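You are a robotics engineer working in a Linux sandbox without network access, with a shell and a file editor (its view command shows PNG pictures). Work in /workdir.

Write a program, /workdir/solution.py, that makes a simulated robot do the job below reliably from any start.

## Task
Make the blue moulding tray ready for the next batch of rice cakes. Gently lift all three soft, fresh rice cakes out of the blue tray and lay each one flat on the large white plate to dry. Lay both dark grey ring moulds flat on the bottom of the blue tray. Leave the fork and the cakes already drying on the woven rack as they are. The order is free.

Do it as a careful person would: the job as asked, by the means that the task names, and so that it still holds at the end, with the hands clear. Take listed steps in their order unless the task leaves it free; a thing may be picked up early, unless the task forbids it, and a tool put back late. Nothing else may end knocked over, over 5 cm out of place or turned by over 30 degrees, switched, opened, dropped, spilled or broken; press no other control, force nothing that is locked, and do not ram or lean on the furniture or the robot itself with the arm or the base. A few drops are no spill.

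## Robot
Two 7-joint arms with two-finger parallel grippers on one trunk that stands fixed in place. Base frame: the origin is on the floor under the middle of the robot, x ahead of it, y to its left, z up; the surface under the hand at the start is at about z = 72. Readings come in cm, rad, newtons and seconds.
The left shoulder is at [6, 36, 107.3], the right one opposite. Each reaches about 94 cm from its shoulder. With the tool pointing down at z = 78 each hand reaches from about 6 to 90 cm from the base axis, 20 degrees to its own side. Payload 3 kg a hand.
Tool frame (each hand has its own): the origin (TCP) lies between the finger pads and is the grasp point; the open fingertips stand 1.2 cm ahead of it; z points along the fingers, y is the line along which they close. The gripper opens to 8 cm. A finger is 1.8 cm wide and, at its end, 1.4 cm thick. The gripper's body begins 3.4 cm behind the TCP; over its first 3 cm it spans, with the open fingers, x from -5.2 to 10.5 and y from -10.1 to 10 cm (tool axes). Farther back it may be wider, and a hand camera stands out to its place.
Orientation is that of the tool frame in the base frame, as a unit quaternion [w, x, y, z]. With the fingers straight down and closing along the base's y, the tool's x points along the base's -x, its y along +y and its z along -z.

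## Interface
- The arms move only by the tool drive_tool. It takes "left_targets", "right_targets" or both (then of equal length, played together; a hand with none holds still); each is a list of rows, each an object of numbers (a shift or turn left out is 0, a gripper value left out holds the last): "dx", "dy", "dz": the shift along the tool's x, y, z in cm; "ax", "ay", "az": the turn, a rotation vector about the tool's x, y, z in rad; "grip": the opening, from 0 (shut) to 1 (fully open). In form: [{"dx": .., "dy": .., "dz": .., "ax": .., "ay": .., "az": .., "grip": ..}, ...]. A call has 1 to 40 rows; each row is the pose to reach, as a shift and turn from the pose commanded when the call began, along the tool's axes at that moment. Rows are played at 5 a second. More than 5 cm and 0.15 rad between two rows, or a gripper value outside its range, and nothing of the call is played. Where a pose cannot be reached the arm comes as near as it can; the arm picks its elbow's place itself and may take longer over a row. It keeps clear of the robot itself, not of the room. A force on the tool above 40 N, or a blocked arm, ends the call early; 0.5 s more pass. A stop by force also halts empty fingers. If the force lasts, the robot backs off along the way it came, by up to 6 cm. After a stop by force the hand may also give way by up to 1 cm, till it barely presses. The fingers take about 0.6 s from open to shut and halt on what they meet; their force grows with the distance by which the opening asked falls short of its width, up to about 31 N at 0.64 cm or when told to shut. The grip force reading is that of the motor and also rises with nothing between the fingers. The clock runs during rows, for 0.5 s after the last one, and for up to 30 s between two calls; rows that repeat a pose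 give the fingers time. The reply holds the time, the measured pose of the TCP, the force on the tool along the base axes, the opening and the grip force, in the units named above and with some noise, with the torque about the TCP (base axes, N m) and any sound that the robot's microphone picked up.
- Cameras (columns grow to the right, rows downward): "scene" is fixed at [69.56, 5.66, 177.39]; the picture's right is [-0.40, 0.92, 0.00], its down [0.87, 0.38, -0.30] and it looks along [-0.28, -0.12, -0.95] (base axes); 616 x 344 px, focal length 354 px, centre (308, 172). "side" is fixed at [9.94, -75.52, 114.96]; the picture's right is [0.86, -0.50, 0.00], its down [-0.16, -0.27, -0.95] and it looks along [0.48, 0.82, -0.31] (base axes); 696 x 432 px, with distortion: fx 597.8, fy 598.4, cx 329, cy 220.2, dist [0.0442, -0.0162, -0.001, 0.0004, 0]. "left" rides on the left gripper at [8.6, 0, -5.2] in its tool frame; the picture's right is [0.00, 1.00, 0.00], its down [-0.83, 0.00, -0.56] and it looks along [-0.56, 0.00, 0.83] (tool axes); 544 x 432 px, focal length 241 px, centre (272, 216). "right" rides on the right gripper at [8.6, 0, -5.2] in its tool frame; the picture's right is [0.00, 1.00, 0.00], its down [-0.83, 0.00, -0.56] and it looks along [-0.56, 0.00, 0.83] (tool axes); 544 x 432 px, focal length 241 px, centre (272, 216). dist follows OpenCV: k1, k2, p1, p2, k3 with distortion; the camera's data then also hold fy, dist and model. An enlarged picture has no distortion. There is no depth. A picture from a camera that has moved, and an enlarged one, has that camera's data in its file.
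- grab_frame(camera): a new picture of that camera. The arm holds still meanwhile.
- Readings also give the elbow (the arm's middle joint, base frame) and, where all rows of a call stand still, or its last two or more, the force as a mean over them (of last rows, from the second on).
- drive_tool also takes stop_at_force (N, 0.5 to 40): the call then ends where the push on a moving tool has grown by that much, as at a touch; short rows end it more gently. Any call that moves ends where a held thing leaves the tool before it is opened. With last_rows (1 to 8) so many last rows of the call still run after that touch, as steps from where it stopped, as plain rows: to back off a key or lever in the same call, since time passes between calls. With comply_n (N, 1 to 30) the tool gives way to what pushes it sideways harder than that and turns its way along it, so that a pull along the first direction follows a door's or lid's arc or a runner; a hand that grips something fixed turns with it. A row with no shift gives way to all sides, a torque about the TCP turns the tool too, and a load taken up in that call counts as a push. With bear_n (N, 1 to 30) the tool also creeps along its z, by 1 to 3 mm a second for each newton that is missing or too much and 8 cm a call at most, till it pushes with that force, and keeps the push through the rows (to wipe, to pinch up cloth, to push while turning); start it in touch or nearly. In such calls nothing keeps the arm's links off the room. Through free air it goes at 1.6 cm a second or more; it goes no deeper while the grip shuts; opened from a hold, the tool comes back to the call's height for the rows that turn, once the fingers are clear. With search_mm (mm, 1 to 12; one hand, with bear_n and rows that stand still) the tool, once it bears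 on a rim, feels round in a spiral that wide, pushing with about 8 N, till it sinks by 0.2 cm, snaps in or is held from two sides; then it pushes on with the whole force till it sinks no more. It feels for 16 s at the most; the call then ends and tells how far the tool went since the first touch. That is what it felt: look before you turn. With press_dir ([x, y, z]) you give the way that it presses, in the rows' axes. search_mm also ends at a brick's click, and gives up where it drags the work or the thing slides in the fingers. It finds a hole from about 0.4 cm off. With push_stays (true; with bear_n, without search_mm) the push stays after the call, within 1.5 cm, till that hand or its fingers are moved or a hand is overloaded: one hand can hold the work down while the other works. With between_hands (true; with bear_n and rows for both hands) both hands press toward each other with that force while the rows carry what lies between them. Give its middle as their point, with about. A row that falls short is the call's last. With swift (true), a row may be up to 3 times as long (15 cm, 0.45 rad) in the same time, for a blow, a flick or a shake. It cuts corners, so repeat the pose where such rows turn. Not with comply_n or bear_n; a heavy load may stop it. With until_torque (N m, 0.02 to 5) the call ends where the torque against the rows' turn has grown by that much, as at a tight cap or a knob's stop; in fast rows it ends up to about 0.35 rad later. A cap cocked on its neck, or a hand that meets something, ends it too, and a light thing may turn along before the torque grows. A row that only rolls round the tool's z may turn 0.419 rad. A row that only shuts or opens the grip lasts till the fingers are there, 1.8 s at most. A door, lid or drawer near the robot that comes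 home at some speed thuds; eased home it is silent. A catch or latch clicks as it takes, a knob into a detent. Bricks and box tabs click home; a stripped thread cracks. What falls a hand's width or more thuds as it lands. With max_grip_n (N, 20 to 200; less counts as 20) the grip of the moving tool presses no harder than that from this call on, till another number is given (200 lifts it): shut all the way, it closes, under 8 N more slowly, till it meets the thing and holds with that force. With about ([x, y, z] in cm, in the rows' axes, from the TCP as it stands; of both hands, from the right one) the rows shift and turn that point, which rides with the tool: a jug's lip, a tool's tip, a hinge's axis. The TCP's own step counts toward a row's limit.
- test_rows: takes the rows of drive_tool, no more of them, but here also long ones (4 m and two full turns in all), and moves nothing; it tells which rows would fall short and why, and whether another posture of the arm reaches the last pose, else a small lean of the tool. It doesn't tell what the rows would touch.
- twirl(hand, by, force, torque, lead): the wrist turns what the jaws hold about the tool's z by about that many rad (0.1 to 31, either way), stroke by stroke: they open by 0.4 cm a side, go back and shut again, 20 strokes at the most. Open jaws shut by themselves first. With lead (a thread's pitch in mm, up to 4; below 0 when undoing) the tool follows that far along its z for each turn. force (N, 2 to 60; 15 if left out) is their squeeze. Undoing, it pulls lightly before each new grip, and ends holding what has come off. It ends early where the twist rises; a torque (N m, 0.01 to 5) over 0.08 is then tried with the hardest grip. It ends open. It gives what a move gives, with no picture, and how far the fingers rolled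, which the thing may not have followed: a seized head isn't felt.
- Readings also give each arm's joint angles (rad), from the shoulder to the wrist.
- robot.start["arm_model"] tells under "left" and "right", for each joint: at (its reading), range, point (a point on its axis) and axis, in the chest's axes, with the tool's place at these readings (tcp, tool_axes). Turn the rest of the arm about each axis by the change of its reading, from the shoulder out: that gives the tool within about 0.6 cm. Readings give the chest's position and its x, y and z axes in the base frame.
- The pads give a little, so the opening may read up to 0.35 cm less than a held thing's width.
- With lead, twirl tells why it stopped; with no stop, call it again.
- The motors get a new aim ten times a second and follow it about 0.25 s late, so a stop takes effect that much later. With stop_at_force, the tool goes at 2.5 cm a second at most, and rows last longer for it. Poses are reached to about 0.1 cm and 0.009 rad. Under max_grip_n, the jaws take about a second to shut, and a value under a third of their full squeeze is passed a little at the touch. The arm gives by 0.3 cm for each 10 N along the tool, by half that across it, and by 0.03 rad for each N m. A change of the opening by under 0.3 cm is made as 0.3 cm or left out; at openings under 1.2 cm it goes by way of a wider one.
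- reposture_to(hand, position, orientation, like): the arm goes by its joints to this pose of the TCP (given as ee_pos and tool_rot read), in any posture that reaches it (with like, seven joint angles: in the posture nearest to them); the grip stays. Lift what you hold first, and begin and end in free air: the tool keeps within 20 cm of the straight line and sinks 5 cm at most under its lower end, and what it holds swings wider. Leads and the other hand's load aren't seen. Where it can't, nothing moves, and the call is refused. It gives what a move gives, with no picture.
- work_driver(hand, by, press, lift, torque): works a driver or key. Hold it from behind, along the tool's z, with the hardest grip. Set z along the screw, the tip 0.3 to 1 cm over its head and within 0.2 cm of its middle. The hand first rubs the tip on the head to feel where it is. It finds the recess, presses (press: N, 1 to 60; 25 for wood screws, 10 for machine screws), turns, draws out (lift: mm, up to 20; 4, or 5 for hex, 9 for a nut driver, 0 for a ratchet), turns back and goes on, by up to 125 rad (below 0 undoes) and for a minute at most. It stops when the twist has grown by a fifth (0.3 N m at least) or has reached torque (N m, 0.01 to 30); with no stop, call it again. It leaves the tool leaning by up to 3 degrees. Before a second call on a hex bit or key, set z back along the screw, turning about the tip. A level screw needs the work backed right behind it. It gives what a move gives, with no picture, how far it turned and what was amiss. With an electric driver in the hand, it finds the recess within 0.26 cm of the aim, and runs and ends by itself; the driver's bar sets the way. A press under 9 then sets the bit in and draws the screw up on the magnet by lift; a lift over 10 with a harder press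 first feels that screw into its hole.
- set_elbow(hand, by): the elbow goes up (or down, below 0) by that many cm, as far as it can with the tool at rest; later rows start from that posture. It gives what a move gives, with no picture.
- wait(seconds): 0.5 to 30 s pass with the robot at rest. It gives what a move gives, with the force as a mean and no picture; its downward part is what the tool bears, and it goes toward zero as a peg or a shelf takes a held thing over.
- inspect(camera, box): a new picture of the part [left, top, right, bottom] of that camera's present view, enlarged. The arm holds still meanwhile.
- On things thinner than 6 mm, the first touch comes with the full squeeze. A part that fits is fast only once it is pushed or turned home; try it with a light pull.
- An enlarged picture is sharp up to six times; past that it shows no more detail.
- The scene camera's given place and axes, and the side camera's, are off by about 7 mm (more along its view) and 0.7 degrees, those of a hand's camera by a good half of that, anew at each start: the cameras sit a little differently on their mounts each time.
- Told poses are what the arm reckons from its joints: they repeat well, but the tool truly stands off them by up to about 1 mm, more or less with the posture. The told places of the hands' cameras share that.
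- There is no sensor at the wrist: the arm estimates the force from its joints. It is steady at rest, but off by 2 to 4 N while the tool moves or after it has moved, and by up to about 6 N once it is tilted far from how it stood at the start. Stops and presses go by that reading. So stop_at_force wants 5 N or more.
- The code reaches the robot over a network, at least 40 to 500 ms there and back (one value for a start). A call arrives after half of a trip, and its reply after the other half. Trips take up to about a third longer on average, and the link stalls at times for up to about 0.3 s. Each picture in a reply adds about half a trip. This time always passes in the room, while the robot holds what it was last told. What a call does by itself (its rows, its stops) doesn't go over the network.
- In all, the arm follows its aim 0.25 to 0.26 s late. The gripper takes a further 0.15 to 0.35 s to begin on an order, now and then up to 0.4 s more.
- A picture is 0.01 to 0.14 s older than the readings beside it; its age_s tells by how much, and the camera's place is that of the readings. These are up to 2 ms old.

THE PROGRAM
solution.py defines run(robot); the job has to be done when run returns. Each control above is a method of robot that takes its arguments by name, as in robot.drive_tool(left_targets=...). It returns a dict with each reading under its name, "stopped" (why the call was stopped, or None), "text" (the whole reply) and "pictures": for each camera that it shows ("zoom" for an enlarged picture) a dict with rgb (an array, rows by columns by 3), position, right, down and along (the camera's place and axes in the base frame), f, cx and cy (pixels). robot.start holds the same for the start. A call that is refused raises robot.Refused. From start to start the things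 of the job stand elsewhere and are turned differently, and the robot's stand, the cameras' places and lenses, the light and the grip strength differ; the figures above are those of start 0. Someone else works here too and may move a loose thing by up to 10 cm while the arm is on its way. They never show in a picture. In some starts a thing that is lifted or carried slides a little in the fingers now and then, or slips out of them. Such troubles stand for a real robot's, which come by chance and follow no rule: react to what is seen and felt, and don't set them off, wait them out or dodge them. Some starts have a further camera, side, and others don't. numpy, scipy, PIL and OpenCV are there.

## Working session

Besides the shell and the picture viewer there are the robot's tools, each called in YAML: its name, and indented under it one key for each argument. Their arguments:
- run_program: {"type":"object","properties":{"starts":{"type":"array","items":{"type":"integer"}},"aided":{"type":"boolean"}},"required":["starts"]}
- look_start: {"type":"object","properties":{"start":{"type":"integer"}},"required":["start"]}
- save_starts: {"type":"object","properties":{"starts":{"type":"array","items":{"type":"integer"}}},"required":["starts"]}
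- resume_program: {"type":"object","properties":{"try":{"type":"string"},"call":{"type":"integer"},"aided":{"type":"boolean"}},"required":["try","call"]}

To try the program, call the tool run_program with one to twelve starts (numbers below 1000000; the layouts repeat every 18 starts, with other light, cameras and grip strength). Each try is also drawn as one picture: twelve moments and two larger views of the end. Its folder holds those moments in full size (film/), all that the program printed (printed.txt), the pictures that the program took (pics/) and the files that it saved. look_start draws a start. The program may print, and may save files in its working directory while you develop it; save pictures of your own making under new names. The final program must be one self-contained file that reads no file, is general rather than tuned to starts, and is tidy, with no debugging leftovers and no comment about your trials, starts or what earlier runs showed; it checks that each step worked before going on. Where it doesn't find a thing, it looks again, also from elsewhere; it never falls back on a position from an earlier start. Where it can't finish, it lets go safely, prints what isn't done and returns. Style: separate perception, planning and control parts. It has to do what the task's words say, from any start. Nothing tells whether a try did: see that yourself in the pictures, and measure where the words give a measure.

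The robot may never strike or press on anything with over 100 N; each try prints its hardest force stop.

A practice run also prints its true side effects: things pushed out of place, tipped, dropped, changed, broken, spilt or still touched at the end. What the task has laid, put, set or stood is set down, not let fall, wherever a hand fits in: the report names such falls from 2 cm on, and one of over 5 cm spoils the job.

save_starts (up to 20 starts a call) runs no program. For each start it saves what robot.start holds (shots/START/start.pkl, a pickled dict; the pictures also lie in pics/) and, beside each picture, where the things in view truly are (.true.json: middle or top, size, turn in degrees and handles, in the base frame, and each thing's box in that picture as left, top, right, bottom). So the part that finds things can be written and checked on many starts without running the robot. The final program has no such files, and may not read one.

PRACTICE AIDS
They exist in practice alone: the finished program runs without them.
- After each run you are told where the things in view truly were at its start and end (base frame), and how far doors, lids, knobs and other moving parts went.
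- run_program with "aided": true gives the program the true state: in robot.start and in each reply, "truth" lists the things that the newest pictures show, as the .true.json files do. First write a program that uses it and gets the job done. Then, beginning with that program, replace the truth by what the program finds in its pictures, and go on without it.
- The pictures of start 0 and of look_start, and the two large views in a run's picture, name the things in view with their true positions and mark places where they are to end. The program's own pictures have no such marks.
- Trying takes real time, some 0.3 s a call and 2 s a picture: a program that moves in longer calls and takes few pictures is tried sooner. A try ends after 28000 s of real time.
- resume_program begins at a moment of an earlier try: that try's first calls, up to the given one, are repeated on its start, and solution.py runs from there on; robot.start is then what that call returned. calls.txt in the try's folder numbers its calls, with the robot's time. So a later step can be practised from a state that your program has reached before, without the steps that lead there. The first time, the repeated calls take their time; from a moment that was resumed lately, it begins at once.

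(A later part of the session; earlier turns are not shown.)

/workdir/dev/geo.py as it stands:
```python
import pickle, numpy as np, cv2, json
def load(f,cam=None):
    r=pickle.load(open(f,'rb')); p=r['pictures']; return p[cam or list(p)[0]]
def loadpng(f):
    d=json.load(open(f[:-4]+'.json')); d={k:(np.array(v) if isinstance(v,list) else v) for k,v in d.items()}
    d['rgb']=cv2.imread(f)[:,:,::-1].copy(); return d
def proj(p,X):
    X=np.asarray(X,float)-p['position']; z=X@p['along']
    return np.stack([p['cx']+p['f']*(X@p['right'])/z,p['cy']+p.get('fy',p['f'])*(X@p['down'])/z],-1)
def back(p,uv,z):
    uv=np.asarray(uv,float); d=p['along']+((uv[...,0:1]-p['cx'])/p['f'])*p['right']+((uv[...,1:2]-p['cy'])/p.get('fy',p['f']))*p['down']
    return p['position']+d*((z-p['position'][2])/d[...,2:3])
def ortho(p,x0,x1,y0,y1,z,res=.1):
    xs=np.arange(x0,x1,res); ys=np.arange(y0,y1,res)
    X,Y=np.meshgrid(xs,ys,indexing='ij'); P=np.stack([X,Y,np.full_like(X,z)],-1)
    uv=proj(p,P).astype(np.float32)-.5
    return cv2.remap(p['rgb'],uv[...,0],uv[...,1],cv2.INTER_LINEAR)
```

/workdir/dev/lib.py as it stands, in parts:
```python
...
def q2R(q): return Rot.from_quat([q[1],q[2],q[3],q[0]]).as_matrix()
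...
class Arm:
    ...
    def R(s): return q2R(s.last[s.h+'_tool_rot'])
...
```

```bash
cd /workdir; cat > dev/t6.py <<'E'
import sys,glob; sys.path.insert(0,'dev')
from geo import *; from lib import q2R
r=pickle.load(open('runs/002_start0/v3.pkl','rb')); print(list(r), r['text'])
for i in range(18):
  r=pickle.load(open(f'shots/{i}/start.pkl','rb'))
  for h in ('right',):
    p=r['pictures'][h]; R=q2R(r[h+'_tool_rot'])
    print(i,h,np.round(R.T@(p['position']-r[h+'_ee_pos']),2),np.round(R.T@p['along'],3),np.round(R.T@p['right'],3),p['f'],p['cx'],p['cy'],p['rgb'].shape,r[h+'_width'])
for f in sorted(glob.glob('runs/005_start*/rfar.pkl')):
    p=load(f); print(f,p['position'],p['along'],p['f'])
E
python3 dev/t6.py
```

```text
['stopped', 'text', 'taken', 'truth', 'pictures'] taken
0 right [ 8.65  0.07 -5.2 ] [-0.562  0.     0.827] [0.001 1.    0.001] 240.6 272.0 216.0 (432, 544, 3) 8.02
1 right [ 8.68  0.02 -5.25] [-0.56  -0.002  0.828] [-0.001  1.     0.003] 240.6 272.0 216.0 (432, 544, 3) 7.99
2 right [ 8.7  -0.01 -5.23] [-0.562  0.002  0.827] [ 0.     1.    -0.002] 240.6 272.0 216.0 (432, 544, 3) 8.01
3 right [ 8.65 -0.06 -5.21] [-0.561  0.     0.828] [-0.001  1.    -0.001] 240.6 272.0 216.0 (432, 544, 3) 8.0
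4 right [ 8.62  0.03 -5.22] [-0.561 -0.002  0.828] [-0.     1.     0.002] 240.6 272.0 216.0 (432, 544, 3) 7.99
5 right [ 8.66 -0.05 -5.21] [-0.562 -0.002  0.827] [-0.001  1.     0.001] 240.6 272.0 216.0 (432, 544, 3) 8.02
6 right [ 8.6   0.01 -5.23] [-0.563 -0.001  0.827] [-0.001  1.    -0.   ] 240.6 272.0 216.0 (432, 544, 3) 8.0
7 right [ 8.71  0.02 -5.21] [-0.562 -0.002  0.828] [-0.002  1.     0.001] 240.6 272.0 216.0 (432, 544, 3) 8.0
8 right [ 8.63 -0.03 -5.23] [-0.562 -0.001  0.827] [-0.     1.     0.001] 240.6 272.0 216.0 (432, 544, 3) 8.0
9 right [ 8.61  0.06 -5.22] [-0.564  0.     0.826] [-0.     1.    -0.001] 240.6 272.0 216.0 (432, 544, 3) 8.0
10 right [ 8.61  0.05 -5.22] [-0.562 -0.001  0.827] [-0.001  1.     0.   ] 240.6 272.0 216.0 (432, 544, 3) 7.99
11 right [ 8.58 -0.02 -5.22] [-0.562  0.     0.827] [-0.  1. -0.] 240.6 272.0 216.0 (432, 544, 3) 8.0
12 right [ 8.69 -0.01 -5.23] [-0.561  0.002  0.828] [ 0.001  1.    -0.002] 240.6 272.0 216.0 (432, 544, 3) 8.0
13 right [ 8.68 -0.01 -5.24] [-0.562  0.     0.827] [0. 1. 0.] 240.6 272.0 216.0 (432, 544, 3) 8.0
14 right [ 8.69 -0.05 -5.23] [-0.563  0.001  0.826] [0.002 1.    0.   ] 240.6 272.0 216.0 (432, 544, 3) 8.01
15 right [ 8.58 -0.04 -5.17] [-0.562 -0.001  0.827] [-0.     1.     0.001] 240.6 272.0 216.0 (432, 544, 3) 8.02
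16 right [ 8.61 -0.01 -5.23] [-0.561 -0.001  0.828] [-0.002  1.     0.   ] 240.6 272.0 216.0 (432, 544, 3) 8.0
17 right [ 8.64 -0.06 -5.22] [-0.562  0.     0.827] [ 0.001  1.    -0.   ] 240.6 272.0 216.0 (432, 544, 3) 8.0
runs/005_start19/rfar.pkl [ 54.98  -5.05 112.05] [ 0.4742 -0.0009 -0.8804] 240.6
runs/005_start20/rfar.pkl [ 54.86  -4.82 112.09] [ 0.4765 -0.0023 -0.8792] 240.6
runs/005_start21/rfar.pkl [ 54.9   -5.01 112.07] [ 0.4794  0.0021 -0.8776] 240.6
runs/005_start23/rfar.pkl [ 55.04  -5.02 112.04] [ 4.744e-01  3.000e-04 -8.803e-01] 240.6
runs/005_start25/rfar.pkl [ 55.01  -4.94 111.97] [ 4.779e-01  8.000e-04 -8.784e-01] 240.6
runs/005_start26/rfar.pkl [ 54.98  -4.99 112.06] [ 4.796e-01  2.000e-04 -8.775e-01] 240.6
runs/005_start27/rfar.pkl [ 55.02  -4.96 112.06] [ 4.765e-01 -8.000e-04 -8.792e-01] 240.6
runs/005_start29/rfar.pkl [ 54.86  -5.09 112.01] [ 0.4802  0.0011 -0.8771] 240.6
runs/005_start30/rfar.pkl [ 55.    -4.88 112.04] [ 0.4778 -0.0026 -0.8784] 240.6
runs/005_start31/rfar.pkl [ 54.93  -4.85 112.07] [ 0.4743 -0.0013 -0.8804] 240.6
runs/005_start34/rfar.pkl [ 54.91  -5.06 112.04] [ 0.4776 -0.0017 -0.8786] 240.6
runs/005_start35/rfar.pkl [ 55.03  -4.95 112.03] [ 4.772e-01 -8.000e-04 -8.788e-01] 240.6
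```

```bash
cd /workdir; cat > dev/t7.py <<'E'
import sys,glob; sys.path.insert(0,'dev')
from geo import *
from scipy.optimize import minimize
cam=dict(position=np.array([8.645,0,-5.22]),right=np.array([0,1.,0]),down=np.array([-.8271,0,-.562]),along=np.array([-.562,0,.8271]),f=240.6,cx=272,cy=216)
def onx(uv,x):
    d=cam['along']+(uv[0]-272)/240.6*cam['right']+(uv[1]-216)/240.6*cam['down']; return cam['position']+d*(x-8.645)/d[0]
for uv,x in (((140,300.3),.9),((118,340),.9),((168.5,300.3),.9),((148,339.5),.9),((400,299.7),.9),((421,339.5),.9),((372,299.7),.9),((392,339),.9),((138.5,365),-.9),((161,364.5),-.9),((401,365),-.9),((379,364),-.9),((122,340),.9),((417.5,339.5),.9),((127,300),.9),((413,300),.9)):
    print(uv,np.round(onx(uv,x),2))
E
python3 dev/t7.py
```

```text
(140, 300.3) [ 0.9  -4.99  0.51]
(118, 340) [ 0.9  -5.02 -1.01]
(168.5, 300.3) [ 0.9  -3.91  0.51]
(148, 339.5) [ 0.9  -4.05 -0.99]
(400, 299.7) [0.9  4.85 0.54]
(421, 339.5) [ 0.9   4.86 -0.99]
(372, 299.7) [0.9  3.79 0.54]
(392, 339) [ 0.9   3.92 -0.97]
(138.5, 365) [-0.9  -4.93 -0.96]
(161, 364.5) [-0.9  -4.11 -0.95]
(401, 365) [-0.9   4.76 -0.96]
(379, 364) [-0.9   3.96 -0.93]
(122, 340) [ 0.9  -4.89 -1.01]
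(417.5, 339.5) [ 0.9   4.75 -0.99]
(127, 300) [ 0.9  -5.49  0.52]
(413, 300) [0.9  5.34 0.52]
```

```bash
cd /workdir; cat > dev/t8.py <<'E'
import sys,glob; sys.path.insert(0,'dev')
from geo import *
from scipy.optimize import minimize
from scipy.ndimage import map_coordinates
C=np.array([8.645,0,-5.22]); A=np.array([[0,1.,0],[-.8271,0,-.562],[-.562,0,.8271]])
def edges(m,w=8.):
    # segments, with pad to a known side
    xf,xb,yo,yi,zt,zb,yt,y2=m; h=w/2
    segs=[((xf,h+yt,zt),(xf,h+yo,zb)),((xf,h+y2,zb),(xb,h+y2,zb)),((xf,h+yi,zt),(xf,h+yt,zt)),((xb,h+y2,zb),(xb,h+yi,zb))]
    t=np.linspace(.12,.88,10)[:,None]
    P=[];Q=[]
    for s in (1,-1):
        for a,b in segs:
            a=np.array(a)*[1,s,1]; b=np.array(b)*[1,s,1]
            P.append(a+t*(b-a)); Q.append(np.repeat([[xf,s*(h+.5),zb]],10,0))
    return np.array(P),np.array(Q)
def pr(P,d,roll=0):
    X=(P-C-d)@A.T; u=X[...,0]/X[...,2]; v=X[...,1]/X[...,2]
    return np.stack([272+240.6*(u-roll*v),216+240.6*(v+roll*u)],-1)
def normals(m):
    P,Q=edges(m); uv=pr(P,np.zeros(3)); c=pr(Q,np.zeros(3)); t=uv[:,-1]-uv[:,0]; n=np.stack([-t[:,1],t[:,0]],-1); n/=np.linalg.norm(n,axis=1,keepdims=True)
    n*=np.sign(((uv[:,5]-c[:,5])*n).sum(1))[:,None]; return P.reshape(-1,3),np.repeat(n,10,0)
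def score(L,P,N,d,roll=0,g=1.5):
    uv=pr(P,d[...,None,:],roll)-.5
    s=lambda q: map_coordinates(L,[q[...,1],q[...,0]],order=1,mode='nearest')
    return np.tanh(2*(s(uv+g*N)-s(uv-g*N))).mean(-1) if g>2 else np.tanh(.7*(s(uv+g*N)-s(uv-g*N))).mean(-1)
def fit(rgb,m):
    L=np.log(cv2.GaussianBlur(rgb.astype(np.float32).max(2),(0,0),.8)+10)
    P,N=normals(m); g=np.arange(-1,1.01,.1); D=np.stack(np.meshgrid(g,g,g),-1).reshape(-1,3)
    d=D[np.argmax(score(L,P,N,D,g=2.5))]
    r=minimize(lambda p:-score(L,P,N,p[:3],p[3]*.1,1.2),[*d,0],method='Nelder-Mead',options=dict(initial_simplex=np.r_[d,0]+np.vstack([np.zeros(4),.04*np.eye(4)]),xatol=.002,fatol=1e-4))
    return r.x,-r.fun,L
if __name__=='__main__':
    m=np.array([.88,-.88,.95,0.05,.53,-.98,.93,.82])
    ims=[(f'{i}{h[0]}',load(f'shots/{i}/start.pkl',h)['rgb']) for i in range(18) for h in ('left','right')]
    ims+=[(f[14:],load(f)['rgb']) for n in ('rcake','lring0') for f in sorted(glob.glob(f'runs/005_start*/{n}.pkl'))]
    for it in range(3):
        res=[fit(im,m) for _,im in ims]; X=np.array([r[0] for r in res]); print('mean',X.mean(0).round(3),'sd',X.std(0).round(3),'score',np.mean([r[1] for r in res]).round(3),np.min([r[1] for r in res]).round(3))
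        mu=X.mean(0); mu[1]=0; mu[3]=0; X=X-mu
        m=m-np.array([mu[0],mu[0],0,0,mu[2],mu[2],0,0])
        def cost(mm):
            mm=mm.copy(); mm[3]=m[3]; P,N=normals(mm); return -np.mean([score(r[2],P,N,x[:3],x[3]*.1,1.2) for r,x in zip(res,X)])
        m2=minimize(cost,m,method='Powell',options=dict(xtol=1e-2,ftol=1e-3),bounds=[(v-.15,v+.15) for v in m]).x; m2[3]=m[3]; m=m2; print(m.round(3))
    for f in sorted(glob.glob('runs/005_start*'))[:5]:
        for n in ('rfar','rnear','rcake','rplate'):
            x,s,_=fit(load(f'{f}/{n}.pkl')['rgb'],m); print(f,n,x.round(2),round(s,2))
E
python3 dev/t8.py
```

```text
mean [-0.036 -0.004 -0.373  0.002] sd [0.352 0.261 0.379 0.05 ] score 0.454 0.184
[ 0.912 -0.811  0.945  0.05   0.903 -0.614  0.929  0.82 ]
mean [ 0.025  0.014 -0.024 -0.002] sd [0.337 0.237 0.408 0.048] score 0.469 0.25
[ 0.886 -0.824  0.946  0.05   0.924 -0.592  0.928  0.819]
mean [-0.001  0.013 -0.    -0.002] sd [0.336 0.238 0.408 0.047] score 0.47 0.245
[ 0.883 -0.817  0.949  0.05   0.926 -0.593  0.929  0.818]
runs/005_start19 rfar [ 0.2   0.02 -0.18  0.03] 0.48
runs/005_start19 rnear [ 0.21  0.03 -0.18  0.  ] 0.5
runs/005_start19 rcake [ 0.2   0.02 -0.19  0.02] 0.53
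runs/005_start19 rplate [ 0.21  0.03 -0.18  0.01] 0.5
runs/005_start20 rfar [-0.07 -0.33 -0.53  0.01] 0.4
runs/005_start20 rnear [-0.07 -0.33 -0.53  0.  ] 0.42
runs/005_start20 rcake [-0.06 -0.33 -0.54  0.  ] 0.51
runs/005_start20 rplate [-0.06 -0.32 -0.53 -0.01] 0.49
runs/005_start21 rfar [-0.27  0.08  0.09 -0.01] 0.46
runs/005_start21 rnear [-0.28  0.08  0.09 -0.  ] 0.49
runs/005_start21 rcake [-0.27  0.09  0.09 -0.02] 0.51
runs/005_start21 rplate [-0.26  0.08  0.1  -0.01] 0.48
runs/005_start23 rfar [0.32 0.04 0.21 0.02] 0.44
runs/005_start23 rnear [0.33 0.03 0.2  0.03] 0.43
runs/005_start23 rcake [0.34 0.04 0.2  0.02] 0.6
runs/005_start23 rplate [0.33 0.04 0.21 0.01] 0.55
runs/005_start25 rfar [ 0.11 -0.   -0.05 -0.04] 0.53
runs/005_start25 rnear [ 0.11 -0.01 -0.05 -0.04] 0.53
runs/005_start25 rcake [ 0.11 -0.01 -0.05 -0.03] 0.58
runs/005_start25 rplate [ 0.12 -0.01 -0.04 -0.03] 0.56
```

```bash
cd /workdir; cat > dev/t9.py <<'E'
import sys,glob; sys.path.insert(0,'dev')
from geo import *
def feats(rgb):
    L=np.log(cv2.GaussianBlur(rgb.astype(np.float32),(0,0),1.)+12)
    blue=np.minimum(L[...,1],L[...,2])-L[...,0]; warm=L[...,0]-L[...,2]
    return blue,warm,L
rows=[]
for s in (19,20,23,25,26,30):
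    row=[]
    for n,box in (('rnear',(18,54,-32,16)),('rcake',(20,56,-32,16))):
        p=load(f'runs/005_start{s}/{n}.pkl'); b,w,L=feats(p['rgb'])
        q=dict(p); q['rgb']=np.clip((b+.2)*230,0,255).astype(np.uint8); row.append(cv2.applyColorMap(ortho(q,*box,73,.15),cv2.COLORMAP_TURBO))
    for n,box in (('lfar',(48,84,-12,36)),):
        p=load(f'runs/005_start{s}/{n}.pkl'); b,w,L=feats(p['rgb'])
        row.append(ortho(p,*box,73,.15)[:,:,::-1])
        q=dict(p); q['rgb']=np.clip((w+.2)*300,0,255).astype(np.uint8); row.append(cv2.applyColorMap(ortho(q,*box,73,.15),cv2.COLORMAP_TURBO))
        q['rgb']=np.clip((L.min(2)-3.5)*120,0,255).astype(np.uint8); row.append(cv2.applyColorMap(ortho(q,*box,73,.15),cv2.COLORMAP_TURBO))
    rows.append(np.hstack(row))
cv2.imwrite('dev/m.png',np.vstack(rows))
E
python3 dev/t9.py
```

```text
(no output)
```

View /workdir/dev/m.png

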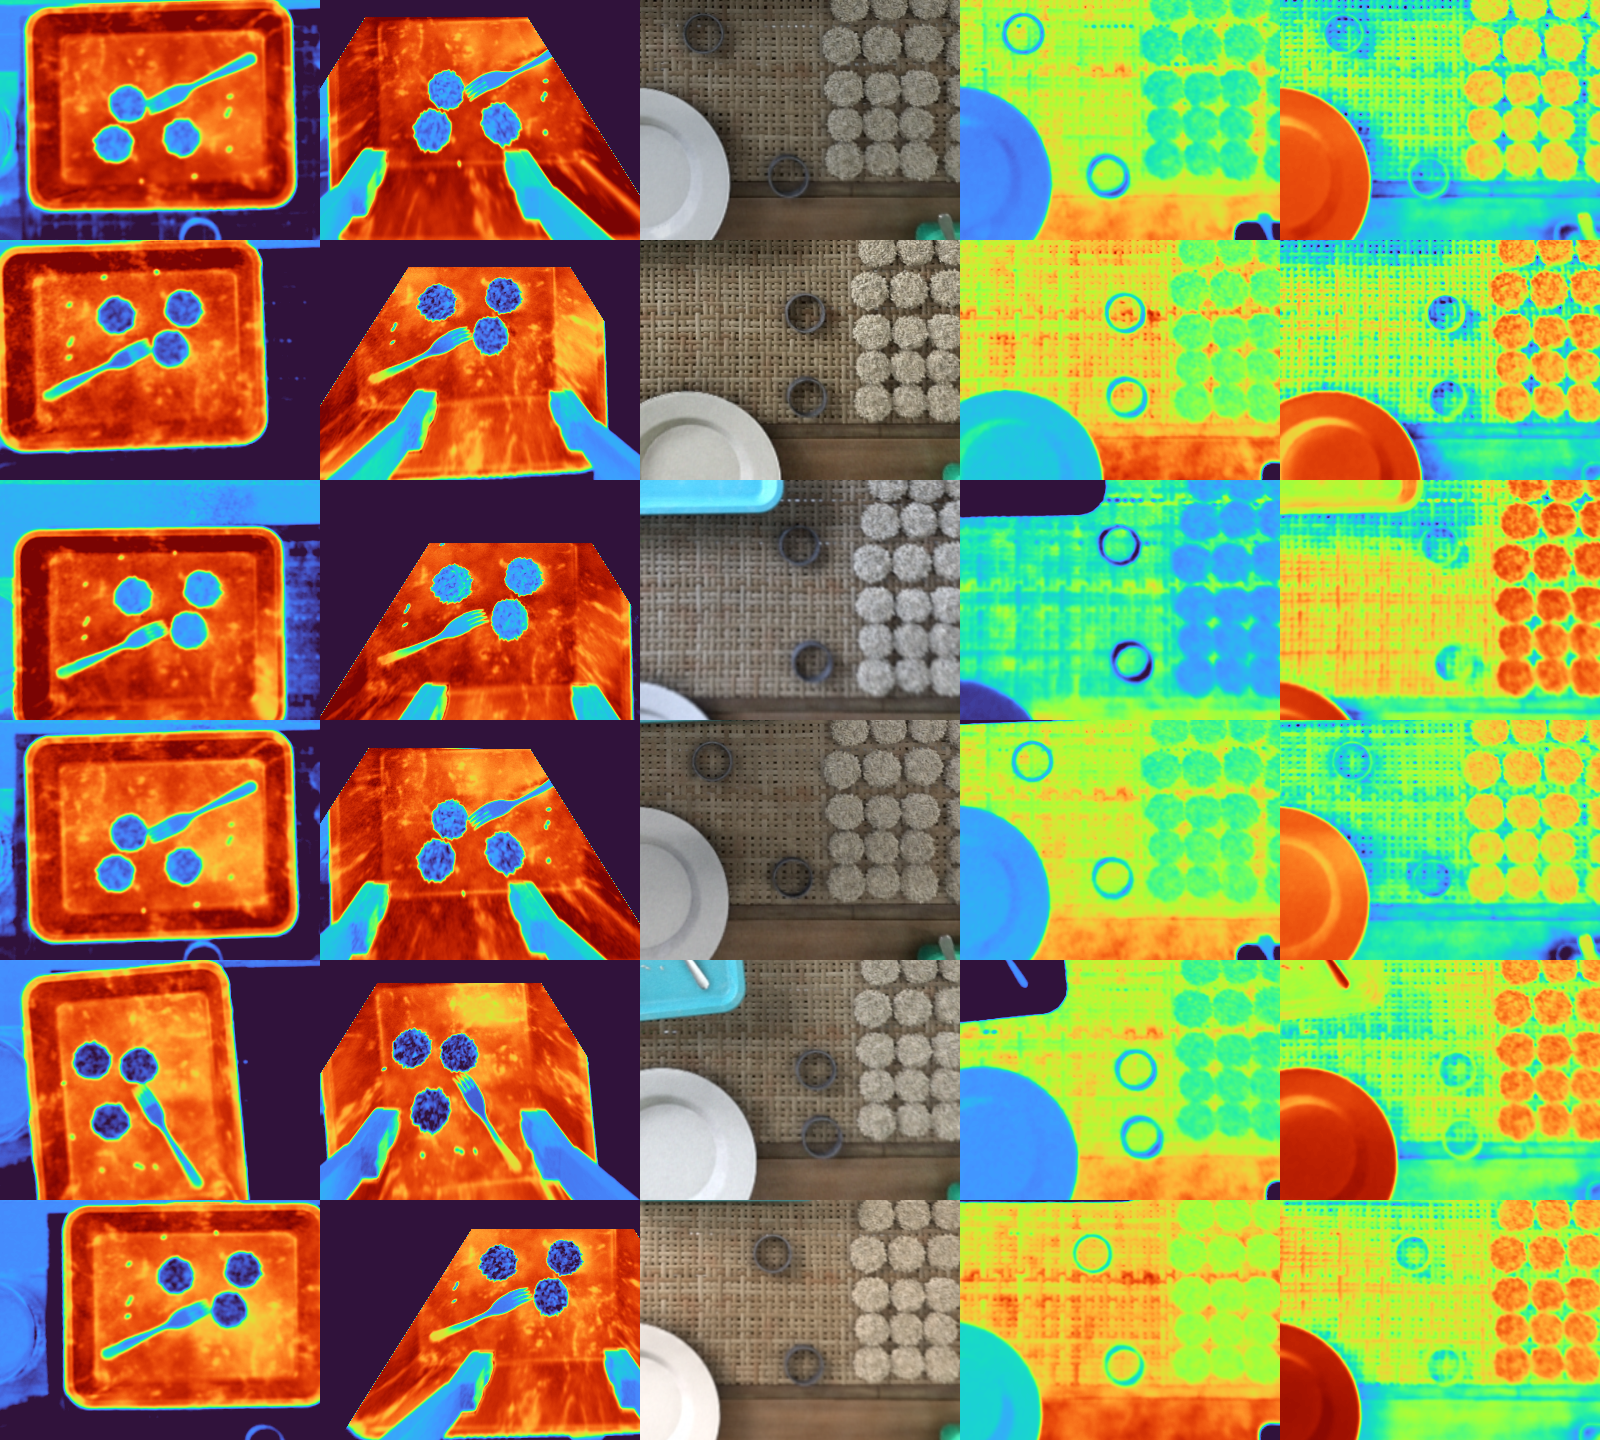

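```bash
cd /workdir; mkdir -p src; cat > src/a_head.py <<'E'
"""Move the three fresh rice cakes from the blue tray to the white plate, then lay the two
ring moulds in the tray.

Lengths are in cm, angles in rad, places in the robot's base frame. The parts are:
perception (pictures to things), planning (things to hand poses), control (hand poses to
robot calls) and the job, which surveys, moves one thing and surveys again till all is done.
"""
from dataclasses import dataclass, field
from itertools import combinations, product
from typing import Optional

import cv2
import numpy as np
from scipy.optimize import minimize
from scipy.spatial.transform import Rotation

# The things of the job.
RACK_Z = 72.0
CAKES, RINGS = 3, 2
CAKE_RADIUS, CAKE_MIDDLE, CAKE_HEIGHT = 2.5, 0.8, 1.8
RING_RADIUS, RING_WALL, RING_HEIGHT = 2.95, 0.35, 1.2
PLATE_RADIUS, PLATE_WELL, PLATE_RIM_Z = 13.4, 6.7, 74.7
PLATE_PROFILE = ([0.0, PLATE_WELL, 8.8, PLATE_RADIUS], [-1.85, -1.85, -0.4, 0.0])
TRAY_HALF, TRAY_CORNER = np.array([18.3, 14.1]), 3.0
TRAY_FLOOR_Z, TRAY_RIM_Z, TRAY_EDGE_Z = 72.3, 77.2, 76.8
TRAY_RIM_WIDTH, TRAY_WALL_INSET = 1.3, 3.3

# The hand, in its tool frame.
FULL_OPENING = 8.0
FINGER_TIP, FINGER_HALF_WIDTH = 1.2, 0.9
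CAMERA_PLACE = np.array([8.645, 0.0, -5.22])
CAMERA_AXES = np.array([[0.0, 1.0, 0.0], [-0.8271, 0.0, -0.562], [-0.562, 0.0, 0.8271]])


def unit(angle):
    return np.stack([np.cos(angle), np.sin(angle)], -1)


def circle(count):
    return unit(np.arange(count) * 2 * np.pi / count)


def at_height(xy, z):
    xy = np.asarray(xy, float)
    return np.concatenate([xy, np.broadcast_to(z, xy.shape[:-1])[..., None]], -1)


def distance(a, b):
    return np.linalg.norm(np.asarray(a)[..., :2] - np.asarray(b)[..., :2], axis=-1)


@dataclass
class Tray:
    xy: np.ndarray
    yaw: float

    @property
    def axes(self):
        return np.array([unit(self.yaw), unit(self.yaw + np.pi / 2)])

    def inset(self, xy):
        """How far points lie inside the tray's outer edge (below 0: outside)."""
        beyond = np.abs((np.asarray(xy) - self.xy) @ self.axes.T) - (TRAY_HALF - TRAY_CORNER)
        return (TRAY_CORNER - np.linalg.norm(np.maximum(beyond, 0), axis=-1)
                - np.minimum(beyond.max(-1), 0))

    def height(self, xy):
        return np.interp(self.inset(xy), [TRAY_RIM_WIDTH, TRAY_WALL_INSET],
                         [TRAY_RIM_Z, TRAY_FLOOR_Z])

    def straight_edges(self):
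        """Points along the four straight outer edges, and their outward normals."""
        points, normals = [], []
        for axis, sign in product((0, 1), (1, -1)):
            length = TRAY_HALF[1 - axis] - TRAY_CORNER
            for along in np.arange(-length, length, 0.7):
                normals.append(sign * self.axes[axis])
                points.append(self.xy + normals[-1] * TRAY_HALF[axis]
                              + along * self.axes[1 - axis])
        return np.array(points), np.array(normals)


@dataclass
class Plate:
    xy: np.ndarray
    rim_z: float = PLATE_RIM_Z

    def inset(self, xy):
        return PLATE_RADIUS - distance(xy, self.xy)

    def height(self, xy):
        return self.rim_z + np.interp(distance(xy, self.xy), *PLATE_PROFILE)


@dataclass(eq=False)
class Thing:
    """A cake or a ring. Its support is "tray", "plate" or "rack"; ground is the height there."""
    kind: str
    support: str
    xy: np.ndarray
    ground: float
    widths: tuple = (0.0, 0.0)

    @property
    def radius(self):
        return CAKE_RADIUS if self.kind == "cake" else RING_RADIUS

    @property
    def top(self):
        return self.ground + (CAKE_HEIGHT if self.kind == "cake" else RING_HEIGHT)

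    @property
    def middle(self):
        return self.ground + (CAKE_MIDDLE if self.kind == "cake" else RING_HEIGHT / 2)


@dataclass
class Scene:
    """What is known of the work place. Clutter holds top points of things to be left alone."""
    tray: Optional[Tray] = None
    plate: Optional[Plate] = None
    things: list = field(default_factory=list)
    clutter: dict = field(default_factory=dict)

    def of_kind(self, kind, support=None):
        return [t for t in self.things if t.kind == kind and support in (None, t.support)]

    def ground(self, support, xy):
        if support == "rack":
            return RACK_Z
        return float((self.tray if support == "tray" else self.plate).height(xy))


E
cat > src/b_perception.py <<'E'
# ---------------------------------------------------------------------------- perception

def grid(centre, half, step):
    ticks = np.arange(-half, half + step / 2, step)
    return np.stack(np.meshgrid(centre[0] + ticks, centre[1] + ticks, indexing="ij"), -1)


def blur(image, sigma):
    return cv2.GaussianBlur(image.astype(np.float32), (0, 0), sigma)


def lookup(image, pixels):
    """Interpolated values of an image at pixel places given in an array of rows by columns."""
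    return cv2.remap(image, (pixels - 0.5).astype(np.float32), None, cv2.INTER_LINEAR)


def tool_pixels(picture, points, mount_error):
    """Where points of the tool frame show in a hand camera's picture."""
    local = (points - CAMERA_PLACE - mount_error) @ CAMERA_AXES.T
    return picture["f"] * local[..., :2] / local[..., 2:] + [picture["cx"], picture["cy"]]


def measure_mount_error(picture, opening):
    """How far the camera truly sits from its told place, from the outline of the dark finger
    pads. Gives the shift in the tool frame and the quality of the match."""
    inner, outer = opening / 2 + 0.05, opening / 2 + 0.94
    shoulder, front, back, low, high = opening / 2 + 0.82, 0.88, -0.82, 0.93, -0.59
    edges = np.array([[(front, outer, low), (front, outer, high)],
                      [(front, shoulder, high), (back, shoulder, high)],
                      [(front, inner, low), (front, outer, low)],
                      [(back, shoulder, high), (back, inner, high)]])
    edges = np.concatenate([edges, edges * [1, -1, 1]])
    pads = np.repeat([[front, opening / 2 + 0.5, high], [front, -opening / 2 - 0.5, high]], 4, 0)
    ends = tool_pixels(picture, edges, 0)
    normals = (ends[:, 1] - ends[:, 0])[:, ::-1] * [-1, 1]
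    normals /= np.linalg.norm(normals, axis=1, keepdims=True)
    normals *= np.sign(((ends[:, 0] - tool_pixels(picture, pads, 0)) * normals).sum(1))[:, None]
    shares = np.linspace(0.12, 0.88, 10)[:, None]
    points = (edges[:, :1] + shares * (edges[:, 1:] - edges[:, :1])).reshape(-1, 3)
    normals = np.repeat(normals, len(shares), 0)
    light = np.log(blur(picture["rgb"].max(2), 0.8) + 10)

    def match(shifts, gap, gain):
        pixels = tool_pixels(picture, points, shifts[:, None])
        rise = lookup(light, pixels + gap * normals) - lookup(light, pixels - gap * normals)
        return np.tanh(gain * rise).mean(1)

    ticks = np.arange(-1.4, 1.41, 0.1)
    shifts = np.array(list(product(ticks, ticks, ticks)))
    rough = shifts[np.argmax(match(shifts, 2.5, 2.0))]
    fine = minimize(lambda shift: -match(shift[None], 1.2, 0.7)[0], rough, method="Nelder-Mead",
                    options={"initial_simplex": rough + 0.04 * np.eye(4, 3), "xatol": 0.003})
    return fine.x, -fine.fun


class View:
    """A hand camera's picture, as feature images that are read at points of the room."""

    def __init__(self, picture, mount_error, opening, holding=False):
        self.picture, self.mount_error = picture, mount_error
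        self.axes = np.array([picture["right"], picture["down"], picture["along"]], float)
        self.position = picture["position"] + (CAMERA_AXES @ mount_error) @ self.axes
        red, green, blue = np.moveaxis(np.log(blur(picture["rgb"], 1.0) + 12), 2, 0)
        self.light = np.log(blur(picture["rgb"].mean(2), 0.6) + 12)
        self.blue = np.minimum(green, blue) - red - 3 * np.maximum(green - blue - 0.08, 0)
        self.green = green - np.maximum(red, blue)
        self.cool = blue - red
        self.white = np.minimum(np.minimum(red, green), blue)
        self.uncovered = self._uncovered(opening, holding)

    def _uncovered(self, opening, holding):
        """The part of the picture that neither the hand nor its load hides."""
        mask = np.ones(self.light.shape, np.float32)
        mask[int(0.915 * len(mask)):] = 0
        levels = [(1.3, 1.1, -0.2, 1.7), (-0.8, 1.1, -0.2, 1.8), (-3.5, 1.5, 0.6, 3.2)]
        solids = [[(x * half, side * (opening / 2 + y), z)
                   for z, half, *span in pair for x in (1, -1) for y in span]
                  for side in (1, -1) for pair in (levels[:2], levels[1:])]
        if holding:
            solids.append(np.concatenate([at_height(3.3 * circle(16), z) for z in (-0.7, 2.0)]))
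        for solid in solids:
            pixels = tool_pixels(self.picture, np.array(solid), self.mount_error)
            cv2.fillConvexPoly(mask, cv2.convexHull(np.round(pixels).astype(np.int32)), 0)
        return mask

    def read(self, feature, xy, z):
        """A feature's values at points (rows by columns) of height z, and which are in sight."""
        local = (at_height(xy, z) - self.position) @ self.axes.T
        depth = np.maximum(local[..., 2:], 1e-3)
        pixels = self.picture["f"] * local[..., :2] / depth
        pixels = np.clip(pixels + [self.picture["cx"], self.picture["cy"]], -9, 9999)
        return lookup(feature, pixels), lookup(self.uncovered, pixels) > 0.99

    def sees(self, xy, z, radius):
        return self.read(self.light, (xy + radius * circle(16))[None], z)[1].all()

    def slant(self, xy, z):
        """Sideways run of the line of sight for each cm of height."""
        return (xy - self.position[:2]) / (self.position[2] - z)

    def footprint(self, half, step):
        """A grid over the piece of the work top that the camera looks at."""
        ahead = self.axes[2] - 0.2 * self.axes[1]
        return grid((self.position + ahead * (RACK_Z - self.position[2]) / ahead[2])[:2], half, step)

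    def grain(self, xy, z):
        """Feature image of rice-grain texture at the scale that it has at this place."""
        scale = self.picture["f"] / ((at_height(xy, z) - self.position) @ self.axes[2])
        return blur(np.abs(self.light - blur(self.light, 0.2 * scale)), 0.18 * scale)


def edge_offsets(view, feature, points, normals, z, reach, least):
    """Where the feature falls most steeply along each normal, and whether it falls by least.
    Also tells which of these lines are in sight."""
    steps = np.linspace(-reach, reach, 41)
    values, seen = view.read(feature, points[:, None] + steps[:, None] * normals[:, None], z)
    values = cv2.blur(values, (3, 1))
    fall = np.maximum(values[:, :-4] - values[:, 4:], 0)
    near_peak = np.abs(np.arange(fall.shape[1]) - fall.argmax(1)[:, None]) <= 3
    weights = fall ** 2 * near_peak + 1e-12
    offsets = (weights * steps[2:-2]).sum(1) / weights.sum(1)
    seen = seen.all(1)
    return offsets, seen & (fall.max(1) > least), seen


def robust_solve(terms, offsets, found, tolerance, stiffness=0.01):
    """Least squares that ignores stray offsets. Gives the solution and the rows that agree."""
    weights = found.astype(float)
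    damping = np.diag(np.broadcast_to(stiffness, terms.shape[1]))
    for scale in (8, 4, 2, 1.4, 1, 1):
        solution = np.linalg.solve(terms.T * weights @ terms + damping, terms.T * weights @ offsets)
        misses = offsets - terms @ solution
        weights = found / (1 + (misses / (scale * tolerance)) ** 2) ** 2
    return solution, found & (np.abs(misses) < 2 * tolerance)


def shifted(values, radius, count, step):
    """Copies of a map that hold the values found at this radius, one for each direction."""
    return np.array([np.roll(values, tuple(-np.round(radius * way / step).astype(int)), (0, 1))
                     for way in circle(count)])


def peaks(score, xy, least, spacing):
    """Places of the highest scores, best first, at least a spacing apart."""
    score, places = score.copy(), []
    while score.max() > least:
        places.append(xy[np.unravel_index(score.argmax(), score.shape)])
        score[distance(xy, places[-1]) < spacing] = least
    return places


def track_tray(view, tray, reach=1.5):
    """The tray's pose refined on its edges, or None if the edges in sight are not there."""
    for span in (reach, 0.8):
        points, normals = tray.straight_edges()
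        offsets, found, seen = edge_offsets(view, view.blue, points, normals, TRAY_EDGE_Z, span, 0.05)
        arms = points - tray.xy
        turn = (arms[:, 0] * normals[:, 1] - arms[:, 1] * normals[:, 0]) / 10
        terms = np.column_stack([normals, turn, np.ones(len(turn))])
        change, agree = robust_solve(terms, offsets, found, 0.15, [0.5, 0.5, 0.5, 5.0])
        if agree.sum() < max(0.6 * seen.sum(), 8):
            return None
        tray = Tray(tray.xy + change[:2], tray.yaw + change[2] / 10)
    return tray


def find_tray(view):
    """The tray if it is wholly in sight, and the middle of the largest blue patch."""
    step = 0.3
    xy = view.footprint(50, step)
    blue, seen = view.read(view.blue, xy, TRAY_EDGE_Z)
    mask = cv2.morphologyEx(((blue > 0.3) & seen).astype(np.uint8), cv2.MORPH_OPEN, np.ones((3, 3)))
    count, labels, stats, _ = cv2.connectedComponentsWithStats(mask)
    if count < 2 or stats[1:, cv2.CC_STAT_AREA].max() * step ** 2 < 60:
        return None, None
    patch = xy[labels == 1 + stats[1:, cv2.CC_STAT_AREA].argmax()].astype(np.float32)
    centre, size, degrees = cv2.minAreaRect(patch)
    if np.abs(np.sort(size)[::-1] - 2 * TRAY_HALF).max() > 2.5:
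        return None, np.array(centre)
    yaw = np.radians(degrees + 90 * (size[1] > size[0]))
    return track_tray(view, Tray(np.array(centre), yaw)), np.array(centre)


def track_plate(view, plate, reach=1.5):
    """The plate refined on its outline, whose apparent size gives the rim's height; or None."""
    normals = circle(96)
    for span in (reach, 0.8, 0.6):
        points = plate.xy + PLATE_RADIUS * normals
        offsets, found, seen = edge_offsets(view, view.white, points, normals, plate.rim_z, span, 0.06)
        rise = (view.slant(points, plate.rim_z) * normals).sum(1)
        offsets = offsets + rise * (plate.rim_z - PLATE_RIM_Z)
        change, agree = robust_solve(np.column_stack([normals, rise]), offsets, found, 0.15,
                                     [0.1, 0.1, 0.5])
        if agree.sum() < max(0.6 * seen.sum(), 24) or abs(change[2]) > 1.5:
            return None
        plate = Plate(plate.xy + change[:2], PLATE_RIM_Z + change[2])
    return plate


def find_plate(view):
    """The plate: a disc of the right size that is whiter than what lies round it."""
    step = 0.5
    xy = view.footprint(60, step)
    white, seen = view.read(view.white, xy, PLATE_RIM_Z)
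    seen[:28], seen[-28:], seen[:, :28], seen[:, -28:] = False, False, False, False
    inner, outer = (shifted(white, PLATE_RADIUS + d, 48, step) for d in (-0.9, 0.9))
    both = np.logical_and(*(shifted(seen, PLATE_RADIUS + d, 48, step) for d in (-0.9, 0.9)))
    score = (np.tanh((inner - outer) / 0.3) * both).sum(0) / np.maximum(both.sum(0), 22)
    for place in peaks(score, xy, 0.5, 4)[:3]:
        plate = track_plate(view, Plate(place))
        if plate:
            return plate
    return None


def support_map(view, scene, support, step):
    """A grid over a support, the height of its ground, and the cells that show that support."""
    if support == "rack":
        xy, ground = view.footprint(min(50, 1.6 * (view.position[2] - RACK_Z)), step), RACK_Z
    else:
        holder = scene.tray if support == "tray" else scene.plate
        xy, ground = grid(holder.xy, 22, step), scene.ground(support, holder.xy)
    slant = view.slant(xy, ground + 0.7)
    in_tray = in_plate = np.full(xy.shape[:2], -np.inf)
    if scene.tray:
        in_tray = scene.tray.inset(xy - slant * (TRAY_EDGE_Z - ground - 0.7))
    if scene.plate:
        in_plate = scene.plate.inset(xy - slant * (scene.plate.rim_z - ground - 0.7))
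    shows = {"tray": in_tray > 0.7, "plate": (in_plate > 0.6) & (in_tray < 0),
             "rack": (in_tray < -0.3) & (in_plate < -0.3)}[support]
    return xy, ground, shows


def cake_feature(view, support, place, z):
    """The feature in which rice stands out from this support, and by how much it does."""
    if support == "tray":
        return -view.blue, 0.3
    if support == "plate":
        return np.log(view.grain(place, z) + 0.004), 0.9
    return blur(view.white + 2 * view.cool, 1.5), 0.3


def rice_mask(view, scene, support, step):
    """A grid over a support and the cells that stand out from it as rice does."""
    xy, ground, shows = support_map(view, scene, support, step)
    feature, contrast = cake_feature(view, support, xy.mean((0, 1)), ground)
    values, seen = view.read(feature, xy, ground + CAKE_MIDDLE)
    shows = shows & seen
    if not shows.any():
        return xy, shows
    return xy, shows & (values > np.percentile(values[shows], 35) + contrast)


def refine(view, scene, thing):
    """A thing measured anew on its outline, or None if the outline is not there."""
    normals = circle(48)
    if thing.kind == "cake":
        feature, contrast = cake_feature(view, thing.support, thing.xy, thing.middle)
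        half_height, least = 0.35, 0.12 * contrast
    else:
        feature, contrast = ring_feature(view, thing.support)
        half_height, least = RING_HEIGHT / 2, 0.4 * contrast
    oval = unit(2 * np.arctan2(normals[:, 1], normals[:, 0]))
    terms = np.column_stack([normals, np.ones(len(normals)), oval])
    xy = thing.xy
    for span in (1.0, 0.7, 0.7):
        smear = half_height * np.abs(normals @ view.slant(xy, thing.middle))
        points = xy + (thing.radius + smear)[:, None] * normals
        offsets, found, _ = edge_offsets(view, feature, points, normals, thing.middle, span, least)
        change, agree = robust_solve(terms, offsets, found, 0.18, [0.1, 0.1, 0.3, 2.0, 2.0])
        xy = xy + change[:2]
    if agree.mean() < 0.45:
        return None
    mean, spread = thing.radius + change[2], np.hypot(*change[3:])
    return Thing(thing.kind, thing.support, xy, scene.ground(thing.support, xy),
                 (2 * (mean - spread), 2 * (mean + spread)))


def find_cakes(view, scene, support):
    """Discs of rice on a support."""
    step = 0.15
    xy, mask = rice_mask(view, scene, support, step)
    mask = (blur(mask, 0.25 / step) > 0.5).astype(np.uint8)
    depth = step * cv2.distanceTransform(mask, cv2.DIST_L2, 5)
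    cakes = []
    for place in peaks(np.where(depth < 4.5, blur(depth, 2), 0), xy, 1.4, 3.6):
        cake = refine(view, scene, Thing("cake", support, place, scene.ground(support, place)))
        if cake and all(distance(cake.xy, other.xy) > 2 for other in cakes):
            cakes.append(cake)
    return cakes


def ring_feature(view, support):
    """The feature in which a ring stands out from this support, and by how much at least."""
    return {"tray": (-view.blue, 0.12), "plate": (-view.white, 0.3), "rack": (view.cool, 0.05)}[support]


def find_rings(view, scene, support):
    """Grey circles that differ from the support both inside and outside."""
    step = 0.2
    xy, ground, shows = support_map(view, scene, support, step)
    feature, contrast = ring_feature(view, support)
    values, seen = view.read(feature, xy, ground + RING_HEIGHT / 2)
    values, shows = blur(values, 0.6), shows & seen
    radius = RING_RADIUS - RING_WALL / 2
    wall, inner, outer = (shifted(values, radius + d, 20, step) for d in (0, -1.1, 1.1))
    standing_out = np.where(shifted(shows, radius, 20, step), wall - np.maximum(inner, outer), 0)
    score = np.sort(standing_out, axis=0)[5:12].mean(0)
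    rings = [refine(view, scene, Thing("ring", support, place, scene.ground(support, place)))
             for place in peaks(score, xy, contrast, 4)]
    return [ring for ring in rings if ring]


def find_things(view, scene, kind, support):
    return (find_cakes if kind == "cake" else find_rings)(view, scene, support)


def find_clutter(view, scene, support):
    """Top points of what must be left alone: the fork in the tray; drying cakes and the green
    tray on the rack."""
    step = 0.25
    if support == "tray":
        xy, ground, shows = support_map(view, scene, support, step)
        blue, seen = view.read(view.blue, xy, ground + 0.6)
        floor = cv2.morphologyEx(blue, cv2.MORPH_CLOSE, np.ones((17, 17)))
        mask, top = shows & seen & (blue < 0.75 * floor), ground + 1.4
    else:
        xy, mask = rice_mask(view, scene, support, step)
        mask, top = blur(mask, 0.4 / step) > 0.6, RACK_Z + 1.6
    for thing in scene.things:
        mask &= distance(xy, thing.xy) > thing.radius + 0.6
    _, labels, stats, _ = cv2.connectedComponentsWithStats(mask.astype(np.uint8))
    mask &= stats[labels, cv2.CC_STAT_AREA] * step ** 2 > 1.2
    return at_height(xy[mask], top)


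E
cat > dev/tp.py <<'E'
import sys,glob,time; sys.path.insert(0,'dev')
import geo,pickle,numpy as np
src=open('src/a_head.py').read()+open('src/b_perception.py').read(); exec(src)
np.set_printoptions(precision=2,suppress=True,linewidth=200)
err={}
def cmp(tag,found,truth,extra=''):
    if not len(found): print('   none',tag); return
    for f in found:
        if not truth: print('   FALSE',tag,f); continue
        d=min((f-np.array(t[:2]) for t in truth),key=np.linalg.norm)
        if np.linalg.norm(d)>1: print('   FAR',tag,f,d)
        else: err.setdefault(tag,[]).append(d)
for d in sorted(glob.glob('runs/005_start*')):
    R={n:pickle.load(open(f'{d}/{n}.pkl','rb')) for n in ('rfar','rnear','rcake','rplate','lfar','lring0','lring1','lnear')}
    P={n:list(r['pictures'].values())[0] for n,r in R.items()}
    me={h:measure_mount_error(P[h+'far'],8.) for h in 'rl'}
    V={n:View(p,me[n[0]][0],8.) for n,p in P.items()}
    T=lambda n,name:[t.get('centre',t.get('top')) for t in R[n]['truth'] if t['name']==name]
    print(d,me['r'][0],me['l'][0],round(me['r'][1],2),round(me['l'][1],2))
    sc=Scene(); t0=time.time()
    for n in ('lnear','rnear'):
        sc.tray,h=find_tray(V[n]); cmp('tray'+n[1:],[sc.tray.xy] if sc.tray else [],T(n,'blue tray'))
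    for n in ('lfar','rplate','rfar'):
        pl=find_plate(V[n]); cmp('plate'+n[1:],[pl.xy] if pl else [],T(n,'dinner plate'))
        if pl: sc.plate=pl; err.setdefault('platez'+n[1:],[]).append([pl.rim_z-1.25-T(n,'dinner plate')[0][2]])
    if not sc.tray: continue
    for n in ('rnear','rcake','lnear'):
        c=find_cakes(V[n],sc,'tray'); cmp('cake'+n[1:],[x.xy for x in c],T(n,'fresh rice cake')); err.setdefault('cakew'+n[1:],[]).extend([x.widths for x in c])
        if len(c)!=3: print('   cakes',n,len(c))
        if find_rings(V[n],sc,'tray'): print('   FALSE ring in tray')
    for n in ('rfar','lfar','lring0','lring1'):
        c=find_rings(V[n],sc,'rack'); cmp('ring'+n[1:],[x.xy for x in c],T('lfar','ring mould')); err.setdefault('ringw'+n[1:],[]).extend([x.widths for x in c])
        if len(c)!=2 and 'far' in n: print('   rings',n,len(c))
    if find_cakes(V['rfar'],sc,'plate') or find_rings(V['rfar'],sc,'plate'): print('   FALSE on plate')
    t=track_tray(V['rcake'],sc.tray); cmp('traytrack',[t.xy] if t else [],T('rcake','blue tray'))
print(time.time()-t0)
for k,v in err.items(): v=np.array(v); print(k,len(v),'mean',v.mean(0),'sd',v.std(0),'max',np.abs(v).max(0))
E
python3 dev/tp.py
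```

```text
runs/005_start19 [ 0.2   0.03 -0.18] [-0.48  0.36  0.63] 0.48 0.49
runs/005_start20 [-0.07 -0.33 -0.53] [ 0.04  0.41 -0.21] 0.4 0.51
   FAR ringfar [97.22 52.88] [25.42 39.38]
   rings lfar 3
runs/005_start21 [-0.27  0.07  0.09] [ 0.29 -0.03 -0.73] 0.46 0.49
runs/005_start23 [0.32 0.05 0.21] [-0.22 -0.03  0.22] 0.43 0.43
   FAR traytrack [41.01 -8.74] [1.31 0.26]
runs/005_start25 [ 0.11 -0.02 -0.04] [-0.2   0.08  0.23] 0.52 0.52
   FAR ringfar [85.67 41.05] [13.87 30.45]
   rings lfar 3
runs/005_start26 [-0.52 -0.06  0.07] [-0.21  0.26 -0.04] 0.51 0.5
   FAR ringfar [97.31 53.69] [22.41 38.49]
   rings lfar 3
   none traytrack
runs/005_start27 [-0.68 -0.2   0.26] [ 0.33 -0.18 -0.35] 0.51 0.55
   FAR ringfar [85.74 50.65] [10.74 31.35]
   rings lfar 3
runs/005_start29 [-0.11 -0.43 -0.01] [ 0.27 -0.28 -0.18] 0.56 0.37
runs/005_start30 [-0.1   0.25 -0.55] [ 0.26  0.06 -1.01] 0.47 0.5
runs/005_start31 [ 0.26  0.17 -0.04] [ 0.17 -0.2   0.14] 0.45 0.47
   none traytrack
runs/005_start34 [ 0.37 -0.12 -0.31] [-0.6   0.31  0.76] 0.49 0.46
runs/005_start35 [ 0.54  0.14 -0.22] [-0.7   0.52  0.66] 0.37 0.45
0.39293885231018066
traynear 24 mean [ 0.02 -0.04] sd [0.14 0.23] max [0.35 0.41]
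platefar 24 mean [-0.27  0.18] sd [0.17 0.23] max [0.6  0.63]
platezfar 24 mean [0.72] sd [0.23] max [1.1]
plateplate 12 mean [0.05 0.  ] sd [0.21 0.08] max [0.46 0.18]
platezplate 12 mean [0.31] sd [0.16] max [0.59]
cakenear 72 mean [-0.06 -0.04] sd [0.18 0.21] max [0.47 0.6 ]
cakewnear 72 mean [5.35 5.53] sd [0.1  0.11] max [5.55 5.77]
cakecake 36 mean [-0.02 -0.03] sd [0.22 0.11] max [0.46 0.36]
cakewcake 36 mean [5.29 5.46] sd [0.08 0.11] max [5.54 5.67]
ringfar 48 mean [0.08 0.07] sd [0.21 0.25] max [0.59 0.57]
ringwfar 52 mean [5.87 6.1 ] sd [0.2  0.17] max [6.11 6.92]
ringring0 21 mean [ 0.28 -0.04] sd [0.22 0.08] max [0.79 0.27]
ringwring0 21 mean [5.72 6.  ] sd [0.13 0.12] max [5.97 6.19]
ringring1 14 mean [0.18 0.14] sd [0.12 0.09] max [0.42 0.27]
ringwring1 14 mean [5.86 6.04] sd [0.13 0.11] max [6.02 6.37]
traytrack 9 mean [ 0.81 -0.09] sd [0.14 0.14] max [0.95 0.35]
```

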